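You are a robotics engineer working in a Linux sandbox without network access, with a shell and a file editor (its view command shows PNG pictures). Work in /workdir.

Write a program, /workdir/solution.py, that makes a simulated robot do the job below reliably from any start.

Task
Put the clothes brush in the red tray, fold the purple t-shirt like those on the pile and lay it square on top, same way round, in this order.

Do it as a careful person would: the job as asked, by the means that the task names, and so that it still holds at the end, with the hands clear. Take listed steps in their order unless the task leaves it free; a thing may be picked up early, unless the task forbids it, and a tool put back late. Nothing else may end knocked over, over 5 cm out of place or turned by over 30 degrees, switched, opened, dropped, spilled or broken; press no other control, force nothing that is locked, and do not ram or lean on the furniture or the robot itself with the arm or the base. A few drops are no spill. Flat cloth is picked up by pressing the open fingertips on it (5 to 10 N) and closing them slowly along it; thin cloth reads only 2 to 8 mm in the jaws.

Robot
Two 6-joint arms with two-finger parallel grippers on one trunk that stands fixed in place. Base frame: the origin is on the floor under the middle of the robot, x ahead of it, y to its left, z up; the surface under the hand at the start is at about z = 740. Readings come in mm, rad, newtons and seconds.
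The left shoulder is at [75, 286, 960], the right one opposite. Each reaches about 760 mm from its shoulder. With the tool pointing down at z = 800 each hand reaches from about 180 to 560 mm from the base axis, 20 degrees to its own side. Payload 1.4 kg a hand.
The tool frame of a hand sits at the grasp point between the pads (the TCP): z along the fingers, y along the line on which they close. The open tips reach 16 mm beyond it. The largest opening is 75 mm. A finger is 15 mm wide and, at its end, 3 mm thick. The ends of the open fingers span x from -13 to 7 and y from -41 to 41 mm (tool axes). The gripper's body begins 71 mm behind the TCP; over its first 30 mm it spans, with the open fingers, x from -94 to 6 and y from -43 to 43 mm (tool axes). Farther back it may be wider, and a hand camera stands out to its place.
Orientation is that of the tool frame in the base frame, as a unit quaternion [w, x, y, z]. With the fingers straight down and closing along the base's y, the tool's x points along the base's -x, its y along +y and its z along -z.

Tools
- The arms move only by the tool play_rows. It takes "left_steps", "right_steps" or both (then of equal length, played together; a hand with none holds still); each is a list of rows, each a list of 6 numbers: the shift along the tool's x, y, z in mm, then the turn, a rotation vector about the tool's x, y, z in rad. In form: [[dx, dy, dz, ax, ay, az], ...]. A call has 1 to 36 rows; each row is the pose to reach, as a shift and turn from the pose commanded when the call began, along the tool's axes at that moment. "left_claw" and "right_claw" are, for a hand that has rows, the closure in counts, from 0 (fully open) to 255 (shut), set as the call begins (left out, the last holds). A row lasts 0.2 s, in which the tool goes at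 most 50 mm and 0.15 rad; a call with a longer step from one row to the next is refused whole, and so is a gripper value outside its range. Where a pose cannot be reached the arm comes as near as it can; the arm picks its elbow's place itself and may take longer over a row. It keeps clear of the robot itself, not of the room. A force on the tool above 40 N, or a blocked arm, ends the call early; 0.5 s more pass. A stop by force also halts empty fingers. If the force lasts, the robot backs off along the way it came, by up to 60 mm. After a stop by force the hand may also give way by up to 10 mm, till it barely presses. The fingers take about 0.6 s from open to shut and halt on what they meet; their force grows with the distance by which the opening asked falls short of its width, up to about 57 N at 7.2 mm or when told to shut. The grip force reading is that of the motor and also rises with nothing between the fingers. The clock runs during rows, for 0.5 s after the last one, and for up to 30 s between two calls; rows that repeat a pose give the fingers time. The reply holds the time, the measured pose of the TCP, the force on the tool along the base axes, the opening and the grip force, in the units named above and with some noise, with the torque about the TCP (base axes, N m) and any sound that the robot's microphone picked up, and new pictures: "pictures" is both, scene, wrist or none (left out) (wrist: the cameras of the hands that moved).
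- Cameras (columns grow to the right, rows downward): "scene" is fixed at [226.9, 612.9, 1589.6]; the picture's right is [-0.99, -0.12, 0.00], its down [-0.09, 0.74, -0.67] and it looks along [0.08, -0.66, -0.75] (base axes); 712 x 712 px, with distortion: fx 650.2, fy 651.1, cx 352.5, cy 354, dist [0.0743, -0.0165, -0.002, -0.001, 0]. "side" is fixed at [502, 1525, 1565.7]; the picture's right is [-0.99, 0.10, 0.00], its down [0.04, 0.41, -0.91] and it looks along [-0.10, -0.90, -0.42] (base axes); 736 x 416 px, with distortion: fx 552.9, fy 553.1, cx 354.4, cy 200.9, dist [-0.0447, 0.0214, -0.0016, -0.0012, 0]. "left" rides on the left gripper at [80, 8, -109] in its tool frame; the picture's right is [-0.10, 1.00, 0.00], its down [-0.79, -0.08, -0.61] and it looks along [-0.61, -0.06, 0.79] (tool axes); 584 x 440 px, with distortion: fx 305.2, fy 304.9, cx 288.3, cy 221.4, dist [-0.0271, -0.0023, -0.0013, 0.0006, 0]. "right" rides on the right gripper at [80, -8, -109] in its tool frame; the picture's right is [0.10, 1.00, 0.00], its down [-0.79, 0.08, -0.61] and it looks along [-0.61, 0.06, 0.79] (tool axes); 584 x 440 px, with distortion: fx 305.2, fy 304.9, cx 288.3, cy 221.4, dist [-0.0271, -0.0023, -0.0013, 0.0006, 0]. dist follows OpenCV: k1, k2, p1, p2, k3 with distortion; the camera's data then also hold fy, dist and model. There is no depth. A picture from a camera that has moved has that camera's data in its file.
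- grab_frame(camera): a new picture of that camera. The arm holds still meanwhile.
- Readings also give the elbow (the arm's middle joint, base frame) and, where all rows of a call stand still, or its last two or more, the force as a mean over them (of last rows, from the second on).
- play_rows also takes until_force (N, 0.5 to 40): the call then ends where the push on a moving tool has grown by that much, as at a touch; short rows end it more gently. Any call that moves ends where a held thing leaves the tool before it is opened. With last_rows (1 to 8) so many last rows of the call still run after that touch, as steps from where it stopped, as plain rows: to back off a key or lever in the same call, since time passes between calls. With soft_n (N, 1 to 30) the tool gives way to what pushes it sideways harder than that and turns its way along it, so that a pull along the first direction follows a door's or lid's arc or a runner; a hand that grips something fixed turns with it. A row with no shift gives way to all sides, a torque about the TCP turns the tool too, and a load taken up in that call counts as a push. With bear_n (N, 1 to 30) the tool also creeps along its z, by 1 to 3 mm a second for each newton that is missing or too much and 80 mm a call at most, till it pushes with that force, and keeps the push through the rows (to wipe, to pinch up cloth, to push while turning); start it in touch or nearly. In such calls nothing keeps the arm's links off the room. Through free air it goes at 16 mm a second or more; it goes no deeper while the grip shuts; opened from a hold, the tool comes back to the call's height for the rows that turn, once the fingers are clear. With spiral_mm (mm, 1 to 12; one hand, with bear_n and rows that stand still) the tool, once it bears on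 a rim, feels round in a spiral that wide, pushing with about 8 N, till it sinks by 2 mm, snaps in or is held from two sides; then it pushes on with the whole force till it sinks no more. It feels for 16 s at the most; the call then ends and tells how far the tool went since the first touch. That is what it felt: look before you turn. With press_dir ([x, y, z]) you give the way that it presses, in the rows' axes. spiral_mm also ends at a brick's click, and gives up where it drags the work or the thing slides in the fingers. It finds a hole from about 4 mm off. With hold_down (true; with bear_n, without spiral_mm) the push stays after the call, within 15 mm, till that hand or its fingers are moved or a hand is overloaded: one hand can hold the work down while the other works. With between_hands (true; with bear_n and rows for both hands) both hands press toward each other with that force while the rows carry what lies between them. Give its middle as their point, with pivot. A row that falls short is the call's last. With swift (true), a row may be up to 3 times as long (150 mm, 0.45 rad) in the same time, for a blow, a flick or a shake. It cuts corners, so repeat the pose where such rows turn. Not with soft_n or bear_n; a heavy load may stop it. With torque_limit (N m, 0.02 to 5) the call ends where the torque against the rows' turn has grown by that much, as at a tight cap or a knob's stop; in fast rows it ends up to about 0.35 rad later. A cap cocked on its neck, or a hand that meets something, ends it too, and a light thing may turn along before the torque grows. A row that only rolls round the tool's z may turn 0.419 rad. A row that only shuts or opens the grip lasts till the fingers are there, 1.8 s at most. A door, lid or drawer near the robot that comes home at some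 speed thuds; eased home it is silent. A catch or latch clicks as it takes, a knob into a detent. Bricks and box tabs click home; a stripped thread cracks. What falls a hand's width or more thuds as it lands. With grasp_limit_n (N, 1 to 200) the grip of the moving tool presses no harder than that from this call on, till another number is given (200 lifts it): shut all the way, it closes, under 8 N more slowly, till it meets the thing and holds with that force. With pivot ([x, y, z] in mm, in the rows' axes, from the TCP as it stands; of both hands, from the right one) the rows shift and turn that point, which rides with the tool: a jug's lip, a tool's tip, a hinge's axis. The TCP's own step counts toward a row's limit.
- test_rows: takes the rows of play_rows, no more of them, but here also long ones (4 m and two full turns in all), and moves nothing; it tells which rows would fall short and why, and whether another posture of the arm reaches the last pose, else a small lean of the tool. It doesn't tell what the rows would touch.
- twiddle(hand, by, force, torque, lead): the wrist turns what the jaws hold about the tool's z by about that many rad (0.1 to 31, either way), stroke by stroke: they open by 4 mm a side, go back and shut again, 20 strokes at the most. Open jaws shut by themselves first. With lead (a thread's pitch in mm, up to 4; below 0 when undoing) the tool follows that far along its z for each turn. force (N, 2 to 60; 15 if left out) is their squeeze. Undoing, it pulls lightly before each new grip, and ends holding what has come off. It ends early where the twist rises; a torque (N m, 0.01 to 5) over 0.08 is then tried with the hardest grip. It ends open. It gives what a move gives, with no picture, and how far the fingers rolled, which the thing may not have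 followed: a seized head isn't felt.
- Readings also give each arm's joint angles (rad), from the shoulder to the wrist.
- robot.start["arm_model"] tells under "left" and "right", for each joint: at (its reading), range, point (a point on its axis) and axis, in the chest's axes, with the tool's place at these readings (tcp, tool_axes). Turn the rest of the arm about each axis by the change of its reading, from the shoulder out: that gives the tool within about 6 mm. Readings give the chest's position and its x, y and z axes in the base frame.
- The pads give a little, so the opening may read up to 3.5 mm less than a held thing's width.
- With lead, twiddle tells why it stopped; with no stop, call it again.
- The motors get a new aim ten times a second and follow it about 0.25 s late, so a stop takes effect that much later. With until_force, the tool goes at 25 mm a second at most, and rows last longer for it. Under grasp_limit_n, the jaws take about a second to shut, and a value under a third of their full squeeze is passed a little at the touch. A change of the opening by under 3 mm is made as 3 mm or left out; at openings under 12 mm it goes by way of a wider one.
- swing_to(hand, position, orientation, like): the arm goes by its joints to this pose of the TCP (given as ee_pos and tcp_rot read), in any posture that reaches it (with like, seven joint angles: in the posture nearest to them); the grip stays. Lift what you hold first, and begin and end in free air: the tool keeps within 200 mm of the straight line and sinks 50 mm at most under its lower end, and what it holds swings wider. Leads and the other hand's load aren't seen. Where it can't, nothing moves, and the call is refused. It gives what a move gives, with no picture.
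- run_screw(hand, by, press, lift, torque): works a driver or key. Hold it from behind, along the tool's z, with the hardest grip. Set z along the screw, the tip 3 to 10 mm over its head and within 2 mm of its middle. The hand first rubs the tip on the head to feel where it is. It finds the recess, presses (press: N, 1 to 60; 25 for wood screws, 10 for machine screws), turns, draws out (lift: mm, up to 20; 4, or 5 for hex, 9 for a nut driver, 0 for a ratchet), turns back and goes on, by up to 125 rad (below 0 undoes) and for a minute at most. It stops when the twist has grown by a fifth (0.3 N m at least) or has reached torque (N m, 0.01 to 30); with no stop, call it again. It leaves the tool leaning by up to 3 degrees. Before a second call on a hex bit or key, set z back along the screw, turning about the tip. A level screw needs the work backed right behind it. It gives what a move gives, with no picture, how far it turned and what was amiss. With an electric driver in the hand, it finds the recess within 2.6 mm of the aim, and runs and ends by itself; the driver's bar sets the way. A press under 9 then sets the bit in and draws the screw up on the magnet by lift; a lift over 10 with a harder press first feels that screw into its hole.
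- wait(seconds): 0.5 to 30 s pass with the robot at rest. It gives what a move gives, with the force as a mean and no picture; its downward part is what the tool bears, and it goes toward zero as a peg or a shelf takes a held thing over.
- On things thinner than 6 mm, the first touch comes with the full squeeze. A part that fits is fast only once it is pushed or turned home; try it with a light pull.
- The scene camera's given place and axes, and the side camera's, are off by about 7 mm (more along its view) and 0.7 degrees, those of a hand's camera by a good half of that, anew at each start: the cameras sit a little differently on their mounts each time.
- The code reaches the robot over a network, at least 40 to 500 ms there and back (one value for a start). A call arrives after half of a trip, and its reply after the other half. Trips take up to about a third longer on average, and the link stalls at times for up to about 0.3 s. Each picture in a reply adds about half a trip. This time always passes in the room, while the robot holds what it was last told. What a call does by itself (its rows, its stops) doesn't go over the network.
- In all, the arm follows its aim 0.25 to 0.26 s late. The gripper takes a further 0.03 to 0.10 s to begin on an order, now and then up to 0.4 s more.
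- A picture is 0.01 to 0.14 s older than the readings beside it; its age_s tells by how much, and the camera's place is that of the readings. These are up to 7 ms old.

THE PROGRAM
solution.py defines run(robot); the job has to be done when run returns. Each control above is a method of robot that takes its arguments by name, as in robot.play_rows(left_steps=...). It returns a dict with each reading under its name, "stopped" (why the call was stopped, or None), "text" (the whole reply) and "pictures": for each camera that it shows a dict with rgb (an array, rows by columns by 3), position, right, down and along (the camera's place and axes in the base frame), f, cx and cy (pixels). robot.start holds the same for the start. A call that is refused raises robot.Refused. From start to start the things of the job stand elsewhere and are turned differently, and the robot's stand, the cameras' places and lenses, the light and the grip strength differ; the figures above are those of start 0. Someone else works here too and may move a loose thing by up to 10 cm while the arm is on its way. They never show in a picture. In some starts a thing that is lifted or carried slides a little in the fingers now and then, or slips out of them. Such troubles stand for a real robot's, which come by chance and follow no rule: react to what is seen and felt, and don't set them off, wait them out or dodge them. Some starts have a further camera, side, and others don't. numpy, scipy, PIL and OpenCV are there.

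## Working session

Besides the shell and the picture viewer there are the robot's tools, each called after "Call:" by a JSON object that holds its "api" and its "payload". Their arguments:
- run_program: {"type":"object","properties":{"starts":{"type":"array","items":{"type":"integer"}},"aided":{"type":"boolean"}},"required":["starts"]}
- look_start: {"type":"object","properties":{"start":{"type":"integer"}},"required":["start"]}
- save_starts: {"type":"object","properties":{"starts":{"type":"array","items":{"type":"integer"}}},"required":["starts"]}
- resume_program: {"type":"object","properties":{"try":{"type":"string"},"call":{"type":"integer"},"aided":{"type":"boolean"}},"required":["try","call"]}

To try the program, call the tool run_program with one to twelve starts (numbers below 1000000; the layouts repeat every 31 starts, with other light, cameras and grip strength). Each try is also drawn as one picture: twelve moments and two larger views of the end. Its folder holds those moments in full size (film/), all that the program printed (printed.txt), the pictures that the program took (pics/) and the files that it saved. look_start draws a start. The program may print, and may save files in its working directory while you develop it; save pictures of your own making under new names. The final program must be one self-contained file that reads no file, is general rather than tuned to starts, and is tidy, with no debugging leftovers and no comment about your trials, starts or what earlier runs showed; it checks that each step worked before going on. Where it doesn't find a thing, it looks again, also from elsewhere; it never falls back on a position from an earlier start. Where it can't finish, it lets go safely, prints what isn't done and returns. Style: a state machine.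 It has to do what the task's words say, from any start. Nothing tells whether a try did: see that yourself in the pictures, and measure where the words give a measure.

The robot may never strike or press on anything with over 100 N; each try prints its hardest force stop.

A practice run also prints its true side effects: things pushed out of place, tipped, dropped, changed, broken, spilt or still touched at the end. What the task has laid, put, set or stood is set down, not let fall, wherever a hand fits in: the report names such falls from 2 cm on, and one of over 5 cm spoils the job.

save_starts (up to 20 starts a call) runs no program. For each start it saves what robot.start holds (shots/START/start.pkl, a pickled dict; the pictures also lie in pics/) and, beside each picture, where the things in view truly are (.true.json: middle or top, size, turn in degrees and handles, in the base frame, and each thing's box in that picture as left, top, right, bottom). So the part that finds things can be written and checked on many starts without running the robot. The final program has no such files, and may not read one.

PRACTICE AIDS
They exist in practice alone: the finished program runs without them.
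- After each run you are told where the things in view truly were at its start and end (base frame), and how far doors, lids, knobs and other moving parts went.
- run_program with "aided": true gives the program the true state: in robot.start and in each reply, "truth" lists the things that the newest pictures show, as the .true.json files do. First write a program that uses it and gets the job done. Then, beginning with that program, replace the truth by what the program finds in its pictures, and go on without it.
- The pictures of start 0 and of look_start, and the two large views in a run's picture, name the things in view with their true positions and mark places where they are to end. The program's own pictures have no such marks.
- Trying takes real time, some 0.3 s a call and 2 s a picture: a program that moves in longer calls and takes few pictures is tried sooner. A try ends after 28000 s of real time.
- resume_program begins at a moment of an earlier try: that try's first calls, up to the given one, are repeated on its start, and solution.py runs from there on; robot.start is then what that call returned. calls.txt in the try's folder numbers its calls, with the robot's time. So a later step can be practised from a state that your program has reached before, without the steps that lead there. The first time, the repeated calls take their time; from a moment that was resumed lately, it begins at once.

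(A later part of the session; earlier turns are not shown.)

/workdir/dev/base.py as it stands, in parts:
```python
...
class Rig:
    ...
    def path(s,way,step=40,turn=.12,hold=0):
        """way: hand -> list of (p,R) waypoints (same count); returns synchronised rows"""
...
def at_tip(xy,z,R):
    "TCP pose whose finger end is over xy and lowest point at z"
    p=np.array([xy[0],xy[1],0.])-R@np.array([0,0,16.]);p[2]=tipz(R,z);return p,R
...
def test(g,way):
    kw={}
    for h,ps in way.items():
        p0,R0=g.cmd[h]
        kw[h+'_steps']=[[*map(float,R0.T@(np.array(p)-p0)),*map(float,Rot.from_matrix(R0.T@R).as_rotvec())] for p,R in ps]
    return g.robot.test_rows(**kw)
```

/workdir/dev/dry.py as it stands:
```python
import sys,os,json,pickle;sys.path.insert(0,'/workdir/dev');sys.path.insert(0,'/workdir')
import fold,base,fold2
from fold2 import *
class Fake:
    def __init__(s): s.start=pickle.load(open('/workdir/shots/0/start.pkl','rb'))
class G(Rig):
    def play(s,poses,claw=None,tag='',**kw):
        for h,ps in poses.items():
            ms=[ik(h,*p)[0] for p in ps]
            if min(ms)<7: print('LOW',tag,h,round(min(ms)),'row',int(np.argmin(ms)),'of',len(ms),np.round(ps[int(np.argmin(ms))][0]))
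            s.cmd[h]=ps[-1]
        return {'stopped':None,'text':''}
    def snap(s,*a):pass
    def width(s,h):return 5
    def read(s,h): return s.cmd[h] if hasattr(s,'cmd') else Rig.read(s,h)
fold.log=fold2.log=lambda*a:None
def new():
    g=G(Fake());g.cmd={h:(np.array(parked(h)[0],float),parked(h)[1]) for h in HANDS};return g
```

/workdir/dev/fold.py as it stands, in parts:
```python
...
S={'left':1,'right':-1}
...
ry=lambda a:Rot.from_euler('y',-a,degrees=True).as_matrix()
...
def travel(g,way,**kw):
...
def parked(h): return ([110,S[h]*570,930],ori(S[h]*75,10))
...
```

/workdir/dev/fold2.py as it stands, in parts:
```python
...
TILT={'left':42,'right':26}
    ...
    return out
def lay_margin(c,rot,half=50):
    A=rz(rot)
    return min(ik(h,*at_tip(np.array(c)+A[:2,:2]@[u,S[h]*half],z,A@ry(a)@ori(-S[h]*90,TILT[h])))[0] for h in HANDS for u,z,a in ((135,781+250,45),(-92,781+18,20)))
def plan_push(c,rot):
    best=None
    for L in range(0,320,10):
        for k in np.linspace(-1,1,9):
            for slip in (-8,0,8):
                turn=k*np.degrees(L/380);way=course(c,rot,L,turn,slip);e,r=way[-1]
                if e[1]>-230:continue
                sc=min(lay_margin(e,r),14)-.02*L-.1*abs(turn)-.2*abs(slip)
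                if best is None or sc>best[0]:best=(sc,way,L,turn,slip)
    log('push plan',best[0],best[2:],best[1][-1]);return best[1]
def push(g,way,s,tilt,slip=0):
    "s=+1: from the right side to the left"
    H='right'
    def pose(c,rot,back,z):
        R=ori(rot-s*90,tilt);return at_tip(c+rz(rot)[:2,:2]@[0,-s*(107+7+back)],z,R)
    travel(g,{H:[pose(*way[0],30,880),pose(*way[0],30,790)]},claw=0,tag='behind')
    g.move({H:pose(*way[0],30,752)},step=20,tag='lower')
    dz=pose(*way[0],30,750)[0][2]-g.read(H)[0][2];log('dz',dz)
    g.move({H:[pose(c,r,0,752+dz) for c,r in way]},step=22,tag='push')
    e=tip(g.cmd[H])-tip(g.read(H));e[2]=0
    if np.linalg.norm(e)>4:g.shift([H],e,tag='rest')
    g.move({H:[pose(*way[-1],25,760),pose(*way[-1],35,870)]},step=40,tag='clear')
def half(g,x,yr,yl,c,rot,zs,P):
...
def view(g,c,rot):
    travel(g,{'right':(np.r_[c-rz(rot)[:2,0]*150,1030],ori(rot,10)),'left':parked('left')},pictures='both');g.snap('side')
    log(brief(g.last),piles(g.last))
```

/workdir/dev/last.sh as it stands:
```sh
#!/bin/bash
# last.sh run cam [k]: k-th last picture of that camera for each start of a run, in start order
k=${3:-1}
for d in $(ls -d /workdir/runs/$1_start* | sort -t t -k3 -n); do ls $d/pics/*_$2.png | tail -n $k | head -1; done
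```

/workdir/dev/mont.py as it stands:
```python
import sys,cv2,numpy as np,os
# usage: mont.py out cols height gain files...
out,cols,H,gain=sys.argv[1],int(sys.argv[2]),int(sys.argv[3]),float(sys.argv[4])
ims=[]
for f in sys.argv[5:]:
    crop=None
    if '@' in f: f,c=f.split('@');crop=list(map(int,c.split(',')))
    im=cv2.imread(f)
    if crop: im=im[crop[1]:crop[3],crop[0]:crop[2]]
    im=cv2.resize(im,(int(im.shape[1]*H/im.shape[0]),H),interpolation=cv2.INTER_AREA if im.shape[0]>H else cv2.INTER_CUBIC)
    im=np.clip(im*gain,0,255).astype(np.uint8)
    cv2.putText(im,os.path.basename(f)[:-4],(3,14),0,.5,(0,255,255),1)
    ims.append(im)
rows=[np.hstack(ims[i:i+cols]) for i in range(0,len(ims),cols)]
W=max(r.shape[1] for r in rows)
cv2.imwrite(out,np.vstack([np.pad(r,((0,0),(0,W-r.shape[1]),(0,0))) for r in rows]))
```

```bash
cd /workdir; cat > /tmp/t.py <<'E'
import sys;sys.path.insert(0,'/workdir/dev')
from dry import *
for c,rot in (((390,-235),-8),((350,-240),0),((420,-235),8),((320,-245),-3)):
  print(c,rot);A=rz(rot)
  for name,R0 in (('+90 t26',ori(90,26)),('+90 t10',ori(90,10)),('-90 t-15',ori(-90,-15))):
    for u,z,a in ((135,1030,45),(-42,846,25),(-92,800,20),(-92,800,35),(-100,880,20)):
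        m,q,re=ik('right',*at_tip(np.array(c)+A[:2,:2]@[u,-50],z,A@ry(a)@R0));print('  ',name,u,z,a,round(m),np.round(np.degrees(q)))
E
python /tmp/t.py
```

```text
(390, -235) -8
   +90 t26 135 1030 45 31 [-4. -0. 73. 28. 23. 87.]
   +90 t26 -42 846 25 27 [ -2. -15.  29.  17.  23.  84.]
   +90 t26 -92 800 20 16 [ -1. -15.  18.  10.  23.  83.]
   +90 t26 -92 800 35 1 [  1. -25.   3. -11.  20.  82.]
   +90 t26 -100 880 20 29 [ -1. -31.  31.  39.  23.  82.]
   +90 t10 135 1030 45 37 [ 5.  1. 75. 28.  1. 81.]
   +90 t10 -42 846 25 29 [ 12. -12.  31.  17.   1.  72.]
   +90 t10 -92 800 20 19 [ 16. -12.  21.  11.   1.  68.]
   +90 t10 -92 800 35 5 [ 23. -18.   7. -10.  -8.  64.]
   +90 t10 -100 880 20 31 [ 17. -27.  33.  38.   1.  66.]
   -90 t-15 135 1030 45 32 [-13.   3.  74.  27.  19. -86.]
   -90 t-15 -42 846 25 28 [-16.  -8.  30.  15.  18. -82.]
   -90 t-15 -92 800 20 17 [-18.  -6.  19.   8.  18. -80.]
   -90 t-15 -92 800 35 3 [-21. -10.   5. -16.  22. -79.]
   -90 t-15 -100 880 20 28 [-18. -25.  30.  38.  18. -80.]
(350, -240) 0
   +90 t26 135 1030 45 23 [-6. -6. 69. 32. 30. 95.]
   +90 t26 -42 846 25 17 [-10. -20.  27.  27.  30. 101.]
   +90 t26 -92 800 20 14 [-13. -21.  16.  23.  30. 104.]
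   +90 t26 -92 800 35 1 [-18. -35.   3.  12.  35. 108.]
   +90 t26 -100 880 20 13 [-13. -36.  30.  52.  30. 105.]
   +90 t10 135 1030 45 31 [ 4. -7. 68. 29.  7. 87.]
   +90 t10 -42 846 25 23 [  7. -23.  25.  22.   7.  83.]
   +90 t10 -92 800 20 12 [  9. -25.  14.  18.   7.  81.]
   +90 t10 -92 800 35 -2 [ 14. -44.  -0.   7.   2.  79.]
   +90 t10 -100 880 20 26 [ 10. -40.  28.  46.   7.  81.]
   -90 t-15 135 1030 45 39 [-15.  -0.  71.  30.  25. -79.]
   -90 t-15 -42 846 25 27 [-24. -10.  29.  22.  24. -66.]
   -90 t-15 -92 800 20 17 [-29.  -7.  19.  16.  23. -60.]
   -90 t-15 -92 800 35 6 [-38. -11.   8.  -1.  33. -53.]
   -90 t-15 -100 880 20 28 [-31. -25.  30.  46.  23. -58.]
(420, -235) 8
   +90 t26 135 1030 45 18 [ -4.  13.  89.  36.  34. 100.]
   +90 t26 -42 846 25 10 [ -9.   1.  44.  27.  32. 108.]
   +90 t26 -92 800 20 6 [-12.   2.  34.  23.  31. 112.]
   +90 t26 -92 800 35 3 [-16.  -3.  20.   1.  38. 115.]
   +90 t26 -100 880 20 5 [-13. -11.  44.  46.  31. 113.]
   +90 t10 135 1030 45 25 [ 4. 10. 85. 31. 13. 93.]
   +90 t10 -42 846 25 23 [ 2. -3. 40. 19. 12. 95.]
   +90 t10 -92 800 20 22 [ 1. -3. 29. 13. 12. 96.]
   +90 t10 -92 800 35 11 [ -0.  -9.  13. -12.  15.  97.]
   +90 t10 -100 880 20 21 [  1. -17.  39.  38.  12.  97.]
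   -90 t-15 135 1030 45 42 [-10.  19.  94.  35.  27. -76.]
   -90 t-15 -42 846 25 46 [-18.   9.  48.  23.  24. -64.]
   -90 t-15 -92 800 20 37 [-22.  11.  39.  18.  23. -59.]
   -90 t-15 -92 800 35 24 [-27.   9.  26.  -4.  32. -56.]
   -90 t-15 -100 880 20 44 [-23.  -3.  46.  40.  23. -58.]
(320, -245) -3
   +90 t26 135 1030 45 24 [ -8. -13.  63.  33.  29.  94.]
   +90 t26 -42 846 25 19 [-12. -32.  21.  32.  30.  99.]
   +90 t26 -92 800 20 9 [-15. -34.  11.  31.  30. 103.]
   +90 t26 -92 800 35 -2 [-23. -60.  -0.  35.  36. 110.]
   +90 t26 -100 880 20 14 [-16. -47.  26.  60.  30. 104.]
   +90 t10 135 1030 45 33 [  4. -14.  62.  30.   5.  85.]
   +90 t10 -42 846 25 18 [ 10. -34.  20.  27.   5.  79.]
   +90 t10 -92 800 20 7 [ 14. -38.   9.  25.   4.  74.]
   +90 t10 -92 800 35 -4 [ 25. -70.  -2.  32.  -6.  67.]
   +90 t10 -100 880 20 23 [ 15. -50.  25.  53.   3.  73.]
   -90 t-15 135 1030 45 39 [-18.  -8.  64.  31.  25. -79.]
   -90 t-15 -42 846 25 21 [-29. -19.  23.  26.  24. -64.]
   -90 t-15 -92 800 20 11 [-36. -16.  13.  21.  23. -56.]
   -90 t-15 -92 800 35 1 [-48. -21.   3.  10.  35. -44.]
   -90 t-15 -100 880 20 24 [-38. -34.  26.  53.  24. -54.]
```

```bash
cd /workdir; sed -i "s/^TILT=.*/TILT={'left':44,'right':20}/; s/for slip in (-8,0,8):/for slip in (-18,-9,0,9,18):/; s/-.1\*abs(turn)-.2\*abs(slip)/-.12*abs(turn)-.12*abs(slip)/; s/,14)-.02\*L/,16)-.02*L/" dev/fold2.py
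python - <<'E'
s=open('/workdir/dev/fold2.py').read()
s=s.replace("""    def pose(c,rot,back,z):
        R=ori(rot-s*90,tilt);return at_tip(c+rz(rot)[:2,:2]@[0,-s*(107+7+back)],z,R)
""","""    d=rz(-(way[0][1]+way[1][1])/2)[:2,:2]@(way[1][0]-way[0][0]);aside=-107*d[0]/abs(d[1])
    def pose(c,rot,back,z):
        R=ori(rot-s*90,tilt);return at_tip(c+rz(rot)[:2,:2]@[aside,-s*(107+7+back)],z,R)
""").replace("pose(*way[0],30,880),pose(*way[0],30,790)","pose(*way[0],30,850),pose(*way[0],30,790)").replace("-rz(rot)[:2,0]*150,1030],ori(rot,10))","-rz(rot)[:2,0]*160,1020],ori(rot,12))")
open('/workdir/dev/fold2.py','w').write(s)
E
cp solution.py dev/exp015.py
cat > solution.py <<'E'
import sys,os
sys.path.insert(0,'/workdir/dev')
from fold2 import *
def run(robot):
    g=Rig(robot);g.verbose=False
    travel(g,{h:([430,25+S[h]*150,890],ori(-S[h]*90,TILT[h])) for h in HANDS})
    for tl,tr in ((44,20),(44,26),(40,15)):
      for w in (50,43,36,30):
        for c,rot in (((390,-232),-8),((335,-245),0),((410,-235),6)):
          c=np.array(c);T={'left':tl,'right':tr};o=np.array([435,25]);on=lambda u:c+rz(rot)[:2,:2]@[u,0]
          pts=[(o,0,724,0),(o,0,772,0),(o,0,880,22),(o+[25,0],0,1040,42),(on(140),rot,1040,45),(on(-42),rot,846,25),(on(-92),rot,795,20)]
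          way={h:[at_tip(p+rz(r)[:2,:2]@[0,S[h]*w],z,rz(r)@ry(a)@ori(-S[h]*90,T[h])) for p,r,z,a in pts] for h in HANDS}
          t=test(g,way)['text'];print(tl,tr,w,c,rot,t[:230].replace('\n',' '))
E
sed -i 's/way=plan_push(np.array(\[425,-478.\]),-9)/way=plan_push(np.array([425,-478.]),-9)/' /tmp/t.py; echo ok
```

```text
ok
```

Call:
{"api": "run_program", "payload": {"starts": [0], "aided": true}}

```text
start 0: the program ran to its end; ended at 12 s after 37 calls; force stops 0; side effects: none; picture: runs/015_start0/film.png
truly, at the start (base frame, mm): clothes brush middle [711.0, -438.0, 757.0], turned -27.0 degrees; red tray top [315.0, 295.0, 744.0], turned -90.0 degrees; purple t-shirt middle [444.0, -40.0, 742.0], its own corners (two of the hem, then the upper outer ends) [[184.0, 142.0, 742.0], [184.0, -222.0, 743.0], [571.0, -315.0, 743.0], [571.0, 234.0, 743.0]], the middle of its top edge [668.0, -40.0, 742.0], 100% lying open; folded purple t-shirt middle [428.0, -477.0, 771.0], turned -96.0 degrees; folded purple t-shirt middle [425.0, -478.0, 750.0], turned -99.0 degrees; red tray middle [315.0, 295.0, 754.0], turned -90.0 degrees
truly, at the end (base frame, mm): clothes brush middle [711.0, -438.0, 757.0], turned -27.0 degrees; red tray top [315.0, 295.0, 744.0], turned -90.0 degrees; purple t-shirt middle [444.0, -40.0, 742.0], its own corners (two of the hem, then the upper outer ends) [[184.0, 142.0, 742.0], [184.0, -222.0, 743.0], [571.0, -315.0, 743.0], [571.0, 234.0, 743.0]], the middle of its top edge [668.0, -40.0, 742.0], 100% lying open; red tray middle [315.0, 295.0, 754.0], turned -90.0 degrees; folded purple t-shirt middle [428.0, -477.0, 771.0], turned -96.0 degrees; folded purple t-shirt middle [425.0, -478.0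, 750.0], turned -99.0 degrees
he last pose from here; it does with the tool turned by [0.07, 0.192, -0.175] rad about the ba
44 26 30 [ 410 -235] 6 left hand would fall short: row 5 (row 5: the arm is stretched; short by 4.0 mm and 0.0 rad; another posture of the arm reaches the last pose)
40 15 50 [ 390 -232] -8 left hand would fall short: row 5 (row 5: the arm is stretched; short by 12.0 mm and 0.0 rad; another posture of the arm reaches the last pose)
40 15 50 [ 335 -245] 0 left hand would fall short: row 7 (row 7: the arm would meet the robot's body; short by 9.0 mm and 0.017 rad; no clear posture reaches the last pose from here; it does with the tool turned by [0.052, 0.192, -0.157] rad about the b
40 15 50 [ 410 -235] 6 every row is in reach
40 15 43 [ 390 -232] -8 left hand would fall short: row 5 (row 5: the arm is stretched; short by 18.0 mm and 0.017 rad; another posture of the arm reaches the last pose)
40 15 43 [ 335 -245] 0 left hand would fall short: row 7 (row 7: the arm would meet the robot's body; short by 9.0 mm and 0.017 rad; no clear posture reaches the last pose from here; it does with the tool turned by [0.052, 0.192, -0.157] rad about the b
40 15 43 [ 410 -235] 6 left hand would fall short: row 5 (row 5: the arm is stretched; short by 6.0 mm and 0.0 rad; another posture of the arm reaches the last pose)
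40 15 36 [ 390 -232] -8 left hand would fall short: row 5 (row 5: the arm is stretched; short by 23.0 mm and 0.017 rad; another posture of the arm reaches the last pose)
40 15 36 [ 335 -245] 0 left hand would fall short: row 7 (row 7: the arm would meet the robot's body; short by 9.0 mm and 0.017 rad; no clear posture reaches the last pose from here; it does with the tool turned by [0.052, 0.192, -0.157] rad about the b
40 15 36 [ 410 -235] 6 left hand would fall short: row 5 (row 5: the arm is stretched; short by 12.0 mm and 0.0 rad; another posture of the arm reaches the last pose)
40 15 30 [ 390 -232] -8 left hand would fall short: row 5 (row 5: the arm is stretched; short by 27.0 mm and 0.017 rad; another posture of the arm reaches the last pose)
40 15 30 [ 335 -245] 0 left hand would fall short: row 7 (row 7: the arm would meet the robot's body; short by 9.0 mm and 0.017 rad; no clear posture reaches the last pose from here; it does with the tool turned by [0.052, 0.192, -0.157] rad about the b
40 15 30 [ 410 -235] 6 left hand would fall short: row 5 (row 5: the arm is stretched; short by 17.0 mm and 0.0 rad; another posture of the arm reaches the last pose)
```

```bash
cd /workdir; cut -c1-135 runs/015_start0/printed.txt | sed 's/hand would fall short//; s/; another.*//'
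```

```text
44 20 50 [ 390 -232] -8 every row is in reach
44 20 50 [ 335 -245] 0 left : row 7 (row 7: the arm would meet the robot's body; short by 9.0 mm and 0.017 rad; no
44 20 50 [ 410 -235] 6 every row is in reach
44 20 43 [ 390 -232] -8 left : row 5 (row 5: the arm is stretched; short by 8.0 mm and 0.0 rad
44 20 43 [ 335 -245] 0 left : row 7 (row 7: the arm would meet the robot's body; short by 9.0 mm and 0.017 rad; no
44 20 43 [ 410 -235] 6 every row is in reach
44 20 36 [ 390 -232] -8 left : row 5 (row 5: the arm is stretched; short by 13.0 mm and 0.0 rad
44 20 36 [ 335 -245] 0 left : row 7 (row 7: the arm would meet the robot's body; short by 9.0 mm and 0.017 rad; no
44 20 36 [ 410 -235] 6 every row is in reach
44 20 30 [ 390 -232] -8 left : row 5 (row 5: the arm is stretched; short by 17.0 mm and 0.0 rad
44 20 30 [ 335 -245] 0 left : row 7 (row 7: the arm would meet the robot's body; short by 9.0 mm and 0.017 rad; no
44 20 30 [ 410 -235] 6 left : row 5 (row 5: the arm is stretched; short by 4.0 mm and 0.0 rad
44 26 50 [ 390 -232] -8 every row is in reach
44 26 50 [ 335 -245] 0 left : row 7 (row 7: the arm would meet the robot's body; short by 9.0 mm and 0.017 rad; no
44 26 50 [ 410 -235] 6 every row is in reach
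44 26 43 [ 390 -232] -8 left : row 5 (row 5: the arm is stretched; short by 8.0 mm and 0.0 rad
44 26 43 [ 335 -245] 0 left : row 7 (row 7: the arm would meet the robot's body; short by 9.0 mm and 0.017 rad; no
44 26 43 [ 410 -235] 6 every row is in reach
44 26 36 [ 390 -232] -8 left : row 5 (row 5: the arm is stretched; short by 13.0 mm and 0.0 rad
44 26 36 [ 335 -245] 0 left : row 7 (row 7: the arm would meet the robot's body; short by 9.0 mm and 0.017 rad; no
44 26 36 [ 410 -235] 6 every row is in reach
44 26 30 [ 390 -232] -8 left : row 5 (row 5: the arm is stretched; short by 17.0 mm and 0.0 rad
44 26 30 [ 335 -245] 0 left : row 7 (row 7: the arm would meet the robot's body; short by 9.0 mm and 0.017 rad; no
44 26 30 [ 410 -235] 6 left : row 5 (row 5: the arm is stretched; short by 4.0 mm and 0.0 rad
40 15 50 [ 390 -232] -8 left : row 5 (row 5: the arm is stretched; short by 12.0 mm and 0.0 rad
40 15 50 [ 335 -245] 0 left : row 7 (row 7: the arm would meet the robot's body; short by 9.0 mm and 0.017 rad; no
40 15 50 [ 410 -235] 6 every row is in reach
40 15 43 [ 390 -232] -8 left : row 5 (row 5: the arm is stretched; short by 18.0 mm and 0.017 rad
40 15 43 [ 335 -245] 0 left : row 7 (row 7: the arm would meet the robot's body; short by 9.0 mm and 0.017 rad; no
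40 15 43 [ 410 -235] 6 left : row 5 (row 5: the arm is stretched; short by 6.0 mm and 0.0 rad
40 15 36 [ 390 -232] -8 left : row 5 (row 5: the arm is stretched; short by 23.0 mm and 0.017 rad
40 15 36 [ 335 -245] 0 left : row 7 (row 7: the arm would meet the robot's body; short by 9.0 mm and 0.017 rad; no
40 15 36 [ 410 -235] 6 left : row 5 (row 5: the arm is stretched; short by 12.0 mm and 0.0 rad
40 15 30 [ 390 -232] -8 left : row 5 (row 5: the arm is stretched; short by 27.0 mm and 0.017 rad
40 15 30 [ 335 -245] 0 left : row 7 (row 7: the arm would meet the robot's body; short by 9.0 mm and 0.017 rad; no
40 15 30 [ 410 -235] 6 left : row 5 (row 5: the arm is stretched; short by 17.0 mm and 0.0 rad
```

```bash
cd /workdir; cp dev/exp015.py solution.py; sed -i "s/if e\[1\]>-230:continue/if e[1]>-215 or e[0]<358:continue/; s/def lay_margin(c,rot,half=50)/def lay_margin(c,rot,half=42)/" dev/fold2.py; sed -i "s/dict(roll=15),dict(roll=-15)/dict(roll=14),dict(roll=7,spread=5,inset=55)/; s/inset=60/inset=62/g" solution.py
cat > /tmp/t.py <<'E'
import sys;sys.path.insert(0,'/workdir/dev')
from dry import *
import time
P=dict(H=200,yaw=-17);P['in']=20
t=time.time();way=plan_push(np.array([425,-478.]),-9);print(way[-1],time.time()-t)
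for up in [{},dict(inset=62),dict(roll=14),dict(inset=55,drag=35)]:
    Q=dict(L=253,inset=50,claw=0,depth=22,dH=15,drag=20,spread=0,roll=0,step=22,vh=108,vs=92);Q.update(up);print(up)
    g=new()
    push(g,way,1,0);travel(g,{h:parked(h) for h in HANDS})
    c,r=way[-1];r+=3
    half(g,432,-75,125,c,r,781,Q)
    view=lambda g,c,r:travel(g,{'right':(np.r_[c-rz(r)[:2,0]*160,1020],ori(r,12)),'left':parked('left')},tag='view')
    view(g,c,r)
    push(g,way[::-1],-1,-15)
    view(g,*way[0])
E
python /tmp/t.py
```

```text
(array([ 402.81690147, -219.26110791]), np.float64(0.8005938640798718)) 0.8547208309173584
{}
LOW behind right 4 row 7 of 10 [ 419. -623.  866.]
{'inset': 62}
LOW behind right 4 row 7 of 10 [ 419. -623.  866.]
{'roll': 14}
LOW behind right 4 row 7 of 10 [ 419. -623.  866.]
{'inset': 55, 'drag': 35}
LOW behind right 4 row 7 of 10 [ 419. -623.  866.]
```

Call:
{"api": "run_program", "payload": {"starts": [0,31,62,93,124,155,186,217,248,279,310,341], "aided": true}}

```text
start 0: the program crashed; ended at 66 s after 23 calls; force stops 0; side effects: tee pile was pushed out of place; picture: runs/016_start0/film.png
truly, at the start (base frame, mm): clothes brush middle [711.0, -438.0, 757.0], turned -27.0 degrees; red tray top [315.0, 295.0, 744.0], turned -90.0 degrees; purple t-shirt middle [444.0, -40.0, 742.0], its own corners (two of the hem, then the upper outer ends) [[184.0, 142.0, 742.0], [184.0, -222.0, 743.0], [571.0, -315.0, 743.0], [571.0, 234.0, 743.0]], the middle of its top edge [668.0, -40.0, 742.0], 100% lying open; folded purple t-shirt middle [428.0, -477.0, 771.0], turned -96.0 degrees; folded purple t-shirt middle [425.0, -478.0, 750.0], turned -99.0 degrees; red tray middle [315.0, 295.0, 754.0], turned -90.0 degrees
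truly, at the end (base frame, mm): clothes brush middle [711.0, -438.0, 757.0], turned -27.0 degrees; red tray top [315.0, 295.0, 744.0], turned -90.0 degrees; purple t-shirt middle [441.0, 22.0, 747.0], its own corners (two of the hem, then the upper outer ends) [[184.0, 86.0, 742.0], [177.0, -29.0, 742.0], [556.0, 61.0, 745.0], [560.0, -42.0, 742.0]], the middle of its top edge [663.0, 9.0, 742.0], 52% lying open; red tray middle [315.0, 295.0, 754.0], turned -90.0 degrees
Traceback (most recent call last):
  File "solution.py", line 17, in run
    _,(c1,r1)=piles(g.last);c1=np.array(c1[:2])
    ^^^^^^^^^
ValueError: not enough values to unpack (expected 2, got 0)

start 31: the program crashed; ended at 71 s after 23 calls; force stops 0; side effects: tee pile was pushed out of place; picture: runs/016_start31/film.png
truly, at the start (base frame, mm): clothes brush middle [711.0, -438.0, 757.0], turned -27.0 degrees; red tray top [315.0, 295.0, 744.0], turned -90.0 degrees; purple t-shirt middle [444.0, -40.0, 742.0], its own corners (two of the hem, then the upper outer ends) [[184.0, 142.0, 742.0], [184.0, -222.0, 743.0], [571.0, -315.0, 743.0], [571.0, 234.0, 743.0]], the middle of its top edge [668.0, -40.0, 742.0], 100% lying open; folded purple t-shirt middle [428.0, -477.0, 771.0], turned -96.0 degrees; folded purple t-shirt middle [425.0, -478.0, 750.0], turned -99.0 degrees; red tray middle [315.0, 295.0, 754.0], turned -90.0 degrees
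truly, at the end (base frame, mm): clothes brush middle [711.0, -438.0, 757.0], turned -27.0 degrees; red tray top [315.0, 295.0, 744.0], turned -90.0 degrees; purple t-shirt middle [447.0, 34.0, 750.0], its own corners (two of the hem, then the upper outer ends) [[189.0, 92.0, 742.0], [193.0, -10.0, 742.0], [554.0, -2.0, 755.0], [574.0, 4.0, 755.0]], the middle of its top edge [660.0, 18.0, 742.0], 50% lying open; red tray middle [315.0, 295.0, 754.0], turned -90.0 degrees
Traceback (most recent call last):
  File "solution.py", line 17, in run
    _,(c1,r1)=piles(g.last);c1=np.array(c1[:2])
    ^^^^^^^^^
ValueError: not enough values to unpack (expected 2, got 0)

start 62: the program crashed; ended at 68 s after 23 calls; force stops 0; side effects: tee pile was pushed out of place; picture: runs/016_start62/film.png
truly, at the start (base frame, mm): clothes brush middle [711.0, -438.0, 757.0], turned -27.0 degrees; red tray top [315.0, 295.0, 744.0], turned -90.0 degrees; purple t-shirt middle [444.0, -40.0, 742.0], its own corners (two of the hem, then the upper outer ends) [[184.0, 142.0, 742.0], [184.0, -222.0, 743.0], [571.0, -315.0, 743.0], [571.0, 234.0, 743.0]], the middle of its top edge [668.0, -40.0, 742.0], 100% lying open; folded purple t-shirt middle [428.0, -477.0, 771.0], turned -96.0 degrees; folded purple t-shirt middle [425.0, -478.0, 750.0], turned -99.0 degrees; red tray middle [315.0, 295.0, 754.0], turned -90.0 degrees
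truly, at the end (base frame, mm): clothes brush middle [711.0, -438.0, 757.0], turned -27.0 degrees; red tray top [315.0, 295.0, 744.0], turned -90.0 degrees; purple t-shirt middle [442.0, 25.0, 748.0], its own corners (two of the hem, then the upper outer ends) [[184.0, 92.0, 742.0], [179.0, -11.0, 742.0], [560.0, 52.0, 745.0], [571.0, -24.0, 741.0]], the middle of its top edge [661.0, 10.0, 742.0], 52% lying open; red tray middle [315.0, 295.0, 754.0], turned -90.0 degrees
Traceback (most recent call last):
  File "solution.py", line 17, in run
    _,(c1,r1)=piles(g.last);c1=np.array(c1[:2])
    ^^^^^^^^^
ValueError: not enough values to unpack (expected 2, got 0)

start 93: the program crashed; ended at 61 s after 23 calls; force stops 0; side effects: tee pile was pushed out of place; picture: runs/016_start93/film.png
truly, at the start (base frame, mm): clothes brush middle [711.0, -438.0, 757.0], turned -27.0 degrees; red tray top [315.0, 295.0, 744.0], turned -90.0 degrees; purple t-shirt middle [444.0, -40.0, 742.0], its own corners (two of the hem, then the upper outer ends) [[184.0, 142.0, 742.0], [184.0, -222.0, 743.0], [571.0, -315.0, 743.0], [571.0, 234.0, 743.0]], the middle of its top edge [668.0, -40.0, 742.0], 100% lying open; folded purple t-shirt middle [428.0, -477.0, 771.0], turned -96.0 degrees; folded purple t-shirt middle [425.0, -478.0, 750.0], turned -99.0 degrees; red tray middle [315.0, 295.0, 754.0], turned -90.0 degrees
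truly, at the end (base frame, mm): clothes brush middle [711.0, -438.0, 757.0], turned -27.0 degrees; red tray top [315.0, 295.0, 744.0], turned -90.0 degrees; purple t-shirt middle [444.0, 24.0, 748.0], its own corners (two of the hem, then the upper outer ends) [[184.0, 78.0, 742.0], [185.0, -11.0, 742.0], [556.0, -7.0, 744.0], [573.0, 39.0, 756.0]], the middle of its top edge [663.0, 12.0, 742.0], 53% lying open; red tray middle [315.0, 295.0, 754.0], turned -90.0 degrees
Traceback (most recent call last):
  File "solution.py", line 17, in run
    _,(c1,r1)=piles(g.last);c1=np.array(c1[:2])
    ^^^^^^^^^
ValueError: not enough values to unpack (expected 2, got 0)

start 124: the program crashed; ended at 66 s after 23 calls; force stops 0; side effects: tee pile was pushed out of place; picture: runs/016_start124/film.png
truly, at the start (base frame, mm): clothes brush middle [711.0, -438.0, 757.0], turned -27.0 degrees; red tray top [315.0, 295.0, 744.0], turned -90.0 degrees; purple t-shirt middle [444.0, -40.0, 742.0], its own corners (two of the hem, then the upper outer ends) [[184.0, 142.0, 742.0], [184.0, -222.0, 743.0], [571.0, -315.0, 743.0], [571.0, 234.0, 743.0]], the middle of its top edge [668.0, -40.0, 742.0], 100% lying open; red tray middle [315.0, 295.0, 754.0], turned -90.0 degrees; folded purple t-shirt middle [428.0, -477.0, 771.0], turned -96.0 degrees; folded purple t-shirt middle [425.0, -478.0, 750.0], turned -99.0 degrees
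truly, at the end (base frame, mm): clothes brush middle [711.0, -438.0, 757.0], turned -27.0 degrees; red tray top [315.0, 295.0, 744.0], turned -90.0 degrees; purple t-shirt middle [443.0, 25.0, 747.0], its own corners (two of the hem, then the upper outer ends) [[184.0, 92.0, 742.0], [180.0, -24.0, 742.0], [551.0, 55.0, 745.0], [559.0, -51.0, 741.0]], the middle of its top edge [663.0, 14.0, 742.0], 50% lying open; red tray middle [315.0, 295.0, 754.0], turned -90.0 degrees
Traceback (most recent call last):
  File "solution.py", line 17, in run
    _,(c1,r1)=piles(g.last);c1=np.array(c1[:2])
    ^^^^^^^^^
ValueError: not enough values to unpack (expected 2, got 0)

start 155: the program crashed; ended at 62 s after 23 calls; force stops 0; side effects: tee pile was pushed out of place; picture: runs/016_start155/film.png
truly, at the start (base frame, mm): clothes brush middle [711.0, -438.0, 757.0], turned -27.0 degrees; red tray top [315.0, 295.0, 744.0], turned -90.0 degrees; purple t-shirt middle [444.0, -40.0, 742.0], its own corners (two of the hem, then the upper outer ends) [[184.0, 142.0, 742.0], [184.0, -222.0, 743.0], [571.0, -315.0, 743.0], [571.0, 234.0, 743.0]], the middle of its top edge [668.0, -40.0, 742.0], 100% lying open; folded purple t-shirt middle [428.0, -477.0, 771.0], turned -96.0 degrees; folded purple t-shirt middle [425.0, -478.0, 750.0], turned -99.0 degrees; red tray middle [315.0, 295.0, 754.0], turned -90.0 degrees
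truly, at the end (base frame, mm): clothes brush middle [711.0, -438.0, 757.0], turned -27.0 degrees; red tray top [315.0, 295.0, 744.0], turned -90.0 degrees; purple t-shirt middle [444.0, 17.0, 747.0], its own corners (two of the hem, then the upper outer ends) [[185.0, 81.0, 742.0], [185.0, -40.0, 742.0], [562.0, 64.0, 745.0], [563.0, -57.0, 741.0]], the middle of its top edge [667.0, 20.0, 742.0], 49% lying open; red tray middle [315.0, 295.0, 754.0], turned -90.0 degrees
Traceback (most recent call last):
  File "solution.py", line 17, in run
    _,(c1,r1)=piles(g.last);c1=np.array(c1[:2])
    ^^^^^^^^^
ValueError: not enough values to unpack (expected 2, got 0)

start 186: the program crashed; ended at 63 s after 23 calls; force stops 0; side effects: tee pile was pushed out of place; picture: runs/016_start186/film.png
truly, at the start (base frame, mm): clothes brush middle [711.0, -438.0, 757.0], turned -27.0 degrees; red tray top [315.0, 295.0, 744.0], turned -90.0 degrees; purple t-shirt middle [444.0, -40.0, 742.0], its own corners (two of the hem, then the upper outer ends) [[184.0, 142.0, 742.0], [184.0, -222.0, 743.0], [571.0, -315.0, 743.0], [571.0, 234.0, 743.0]], the middle of its top edge [668.0, -40.0, 742.0], 100% lying open; folded purple t-shirt middle [428.0, -477.0, 771.0], turned -96.0 degrees; folded purple t-shirt middle [425.0, -478.0, 750.0], turned -99.0 degrees; red tray middle [315.0, 295.0, 754.0], turned -90.0 degrees
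truly, at the end (base frame, mm): clothes brush middle [711.0, -438.0, 757.0], turned -27.0 degrees; red tray top [315.0, 295.0, 744.0], turned -90.0 degrees; purple t-shirt middle [436.0, 30.0, 747.0], its own corners (two of the hem, then the upper outer ends) [[176.0, 95.0, 742.0], [181.0, -12.0, 742.0], [558.0, 63.0, 744.0], [558.0, -9.0, 741.0]], the middle of its top edge [655.0, 19.0, 742.0], 55% lying open; red tray middle [315.0, 295.0, 754.0], turned -90.0 degrees
Traceback (most recent call last):
  File "solution.py", line 17, in run
    _,(c1,r1)=piles(g.last);c1=np.array(c1[:2])
    ^^^^^^^^^
ValueError: not enough values to unpack (expected 2, got 0)

start 217: the program crashed; ended at 62 s after 23 calls; force stops 0; side effects: tee pile was pushed out of place; picture: runs/016_start217/film.png
truly, at the start (base frame, mm): clothes brush middle [711.0, -438.0, 757.0], turned -27.0 degrees; red tray top [315.0, 295.0, 744.0], turned -90.0 degrees; purple t-shirt middle [444.0, -40.0, 742.0], its own corners (two of the hem, then the upper outer ends) [[184.0, 142.0, 742.0], [184.0, -222.0, 743.0], [571.0, -315.0, 743.0], [571.0, 234.0, 743.0]], the middle of its top edge [668.0, -40.0, 742.0], 100% lying open; folded purple t-shirt middle [428.0, -477.0, 771.0], turned -96.0 degrees; folded purple t-shirt middle [425.0, -478.0, 750.0], turned -99.0 degrees; red tray middle [315.0, 295.0, 754.0], turned -90.0 degrees
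truly, at the end (base frame, mm): clothes brush middle [711.0, -438.0, 757.0], turned -27.0 degrees; red tray top [315.0, 295.0, 744.0], turned -90.0 degrees; purple t-shirt middle [444.0, 28.0, 748.0], its own corners (two of the hem, then the upper outer ends) [[184.0, 85.0, 742.0], [184.0, -26.0, 742.0], [553.0, 55.0, 745.0], [566.0, -31.0, 741.0]], the middle of its top edge [662.0, 25.0, 742.0], 52% lying open; red tray middle [315.0, 295.0, 754.0], turned -90.0 degrees
Traceback (most recent call last):
  File "solution.py", line 17, in run
    _,(c1,r1)=piles(g.last);c1=np.array(c1[:2])
    ^^^^^^^^^
ValueError: not enough values to unpack (expected 2, got 0)

start 248: the program crashed; ended at 62 s after 23 calls; force stops 0; side effects: tee pile was pushed out of place; picture: runs/016_start248/film.png
truly, at the start (base frame, mm): clothes brush middle [711.0, -438.0, 757.0], turned -27.0 degrees; red tray top [315.0, 295.0, 744.0], turned -90.0 degrees; purple t-shirt middle [444.0, -40.0, 742.0], its own corners (two of the hem, then the upper outer ends) [[184.0, 142.0, 742.0], [184.0, -222.0, 743.0], [571.0, -315.0, 743.0], [571.0, 234.0, 743.0]], the middle of its top edge [668.0, -40.0, 742.0], 100% lying open; folded purple t-shirt middle [428.0, -477.0, 771.0], turned -96.0 degrees; folded purple t-shirt middle [425.0, -478.0, 750.0], turned -99.0 degrees; red tray middle [315.0, 295.0, 754.0], turned -90.0 degrees
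truly, at the end (base frame, mm): clothes brush middle [711.0, -438.0, 757.0], turned -27.0 degrees; red tray top [315.0, 295.0, 744.0], turned -90.0 degrees; purple t-shirt middle [442.0, 26.0, 748.0], its own corners (two of the hem, then the upper outer ends) [[182.0, 87.0, 742.0], [183.0, -36.0, 742.0], [555.0, 58.0, 745.0], [568.0, -37.0, 741.0]], the middle of its top edge [660.0, 20.0, 742.0], 51% lying open; red tray middle [315.0, 295.0, 754.0], turned -90.0 degrees
Traceback (most recent call last):
  File "solution.py", line 17, in run
    _,(c1,r1)=piles(g.last);c1=np.array(c1[:2])
    ^^^^^^^^^
ValueError: not enough values to unpack (expected 2, got 0)

start 279: the program crashed; ended at 62 s after 23 calls; force stops 0; side effects: tee pile was pushed out of place; picture: runs/016_start279/film.png
truly, at the start (base frame, mm): clothes brush middle [711.0, -438.0, 757.0], turned -27.0 degrees; red tray top [315.0, 295.0, 744.0], turned -90.0 degrees; purple t-shirt middle [444.0, -40.0, 742.0], its own corners (two of the hem, then the upper outer ends) [[184.0, 142.0, 742.0], [184.0, -222.0, 743.0], [571.0, -315.0, 743.0], [571.0, 234.0, 743.0]], the middle of its top edge [668.0, -40.0, 742.0], 100% lying open; folded purple t-shirt middle [428.0, -477.0, 771.0], turned -96.0 degrees; folded purple t-shirt middle [425.0, -478.0, 750.0], turned -99.0 degrees; red tray middle [315.0, 295.0, 754.0], turned -90.0 degrees
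truly, at the end (base frame, mm): clothes brush middle [711.0, -438.0, 757.0], turned -27.0 degrees; red tray top [315.0, 295.0, 744.0], turned -90.0 degrees; purple t-shirt middle [436.0, 23.0, 747.0], its own corners (two of the hem, then the upper outer ends) [[179.0, 95.0, 742.0], [181.0, -52.0, 742.0], [552.0, 64.0, 745.0], [559.0, -29.0, 741.0]], the middle of its top edge [658.0, 11.0, 742.0], 53% lying open; red tray middle [315.0, 295.0, 754.0], turned -90.0 degrees
Traceback (most recent call last):
  File "solution.py", line 17, in run
    _,(c1,r1)=piles(g.last);c1=np.array(c1[:2])
    ^^^^^^^^^
ValueError: not enough values to unpack (expected 2, got 0)

start 310: the program crashed; ended at 64 s after 23 calls; force stops 0; side effects: tee pile was pushed out of place; picture: runs/016_start310/film.png
truly, at the start (base frame, mm): clothes brush middle [711.0, -438.0, 757.0], turned -27.0 degrees; red tray top [315.0, 295.0, 744.0], turned -90.0 degrees; purple t-shirt middle [444.0, -40.0, 742.0], its own corners (two of the hem, then the upper outer ends) [[184.0, 142.0, 742.0], [184.0, -222.0, 743.0], [571.0, -315.0, 743.0], [571.0, 234.0, 743.0]], the middle of its top edge [668.0, -40.0, 742.0], 100% lying open; folded purple t-shirt middle [428.0, -477.0, 771.0], turned -96.0 degrees; folded purple t-shirt middle [425.0, -478.0, 750.0], turned -99.0 degrees; red tray middle [315.0, 295.0, 754.0], turned -90.0 degrees
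truly, at the end (base frame, mm): clothes brush middle [711.0, -438.0, 757.0], turned -27.0 degrees; red tray top [315.0, 295.0, 744.0], turned -90.0 degrees; purple t-shirt middle [442.0, 21.0, 747.0], its own corners (two of the hem, then the upper outer ends) [[185.0, 95.0, 742.0], [179.0, -21.0, 742.0], [561.0, 83.0, 746.0], [560.0, -44.0, 741.0]], the middle of its top edge [662.0, 4.0, 742.0], 52% lying open; red tray middle [315.0, 295.0, 754.0], turned -90.0 degrees
Traceback (most recent call last):
  File "solution.py", line 17, in run
    _,(c1,r1)=piles(g.last);c1=np.array(c1[:2])
    ^^^^^^^^^
ValueError: not enough values to unpack (expected 2, got 0)

start 341: the program crashed; ended at 62 s after 23 calls; force stops 0; side effects: tee pile was pushed out of place; picture: runs/016_start341/film.png
truly, at the start (base frame, mm): clothes brush middle [711.0, -438.0, 757.0], turned -27.0 degrees; red tray top [315.0, 295.0, 744.0], turned -90.0 degrees; purple t-shirt middle [444.0, -40.0, 742.0], its own corners (two of the hem, then the upper outer ends) [[184.0, 142.0, 742.0], [184.0, -222.0, 743.0], [571.0, -315.0, 743.0], [571.0, 234.0, 743.0]], the middle of its top edge [668.0, -40.0, 742.0], 100% lying open; folded purple t-shirt middle [428.0, -477.0, 771.0], turned -96.0 degrees; folded purple t-shirt middle [425.0, -478.0, 750.0], turned -99.0 degrees; red tray middle [315.0, 295.0, 754.0], turned -90.0 degrees
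truly, at the end (base frame, mm): clothes brush middle [711.0, -438.0, 757.0], turned -27.0 degrees; red tray top [315.0, 295.0, 744.0], turned -90.0 degrees; purple t-shirt middle [442.0, 23.0, 748.0], its own corners (two of the hem, then the upper outer ends) [[186.0, 103.0, 742.0], [176.0, -33.0, 742.0], [553.0, 63.0, 744.0], [563.0, -34.0, 741.0]], the middle of its top edge [662.0, 7.0, 742.0], 53% lying open; red tray middle [315.0, 295.0, 754.0], turned -90.0 degrees
Traceback (most recent call last):
  File "solution.py", line 17, in run
    _,(c1,r1)=piles(g.last);c1=np.array(c1[:2])
    ^^^^^^^^^
ValueError: not enough values to unpack (expected 2, got 0)
```

```bash
cd /workdir; sed -n '/push plan/,$p' runs/016_start0/log.txt | cut -c1-200; python dev/mont.py view/a.png 3 560 1.3 $(dev/last.sh 016 scene 1 | head -3)
```

```text
push plan 8.543928736310416 (260, np.float64(9.800593864079872), 9) (array([ 402.81690147, -219.26110791]), np.float64(0.8005938640798718))
[17]  t=51.8 real=6.1 stop=None
    left pos [110.4 569.8 917.8] err [  0.4  -0.2 -12.2] rot [0.3 0.5 0.2] F [-0.2 -0.1  1.1] w 45.6 0.1
    right pos [ 107.1 -566.9  947.6] err [-2.9  3.1 17.6] rot [-2.   3.6 -0.2] F [ 0.8 -0.6  0.5] w 45.6 0.0
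[18] behind t=54.6 real=5.2 stop=None
    right pos [ 408.  -625.6  808.7] err [-11.2  -2.7   2.7] rot [-2.1  3.3  0.2] F [-1.   0.5  1.2] w 74.6 0.0
[19] lower t=55.8 real=1.6 stop=None
    right pos [ 405.8 -627.7  771.2] err [-13.4  -4.8   3.2] rot [-2.1  3.3 -0. ] F [-0.7 -0.1  1.4] w 74.6 0.0
dz -5.2000000000000455
[20] push t=60.2 real=9.9 stop=None
    right pos [ 411.4 -347.2  756. ] err [-10.  -14.2  -6.8] rot [-3.8  2.5 -0.7] F [ 2.2 -1.8  1.5] w 74.6 0.0
[21] rest t=61.1 real=3.2 stop=None
    right pos [ 417.8 -329.7  756.1] err [-14.2 -11.9  -6.7] rot [-3.6  3.1 -0.2] F [-3.7 -0.3  0.8] w 74.6 0.2
[22] clear t=62.9 real=2.9 stop=None
    right pos [ 413.8 -369.9  874.7] err [ -8.   -1.9 -11.3] rot [-2.6  4.  -0.1] F [-1.2  0.3 -2. ] w 74.6 0.1
[23] park t=65.7 real=5.2 stop=None
    left pos [109.4 570.1 917.9] err [ -0.6   0.1 -12.1] rot [0.4 0.6 0.5] F [ 0.7  0.7 -0.2] w 45.6 0.0
    right pos [ 107.6 -568.3  947.4] err [-2.4  1.7 17.4] rot [-2.2  4.  -0.3] F [ 0.7 -1.5  0. ] w 74.6 0.1
{'own_corners': [[184.0, 86.0, 742.0], [177.0, -29.0, 742.0], [556.0, 61.0, 745.0], [560.0, -42.0, 742.0]], 'neck': [663.0, 9.0, 742.0], 'top_z': 764.0, 'lies_open': 0.52}
widths [np.float64(218.0), np.float64(208.0), np.float64(198.0), np.float64(191.0), np.float64(187.0), np.float64(190.0)]
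piles []
```

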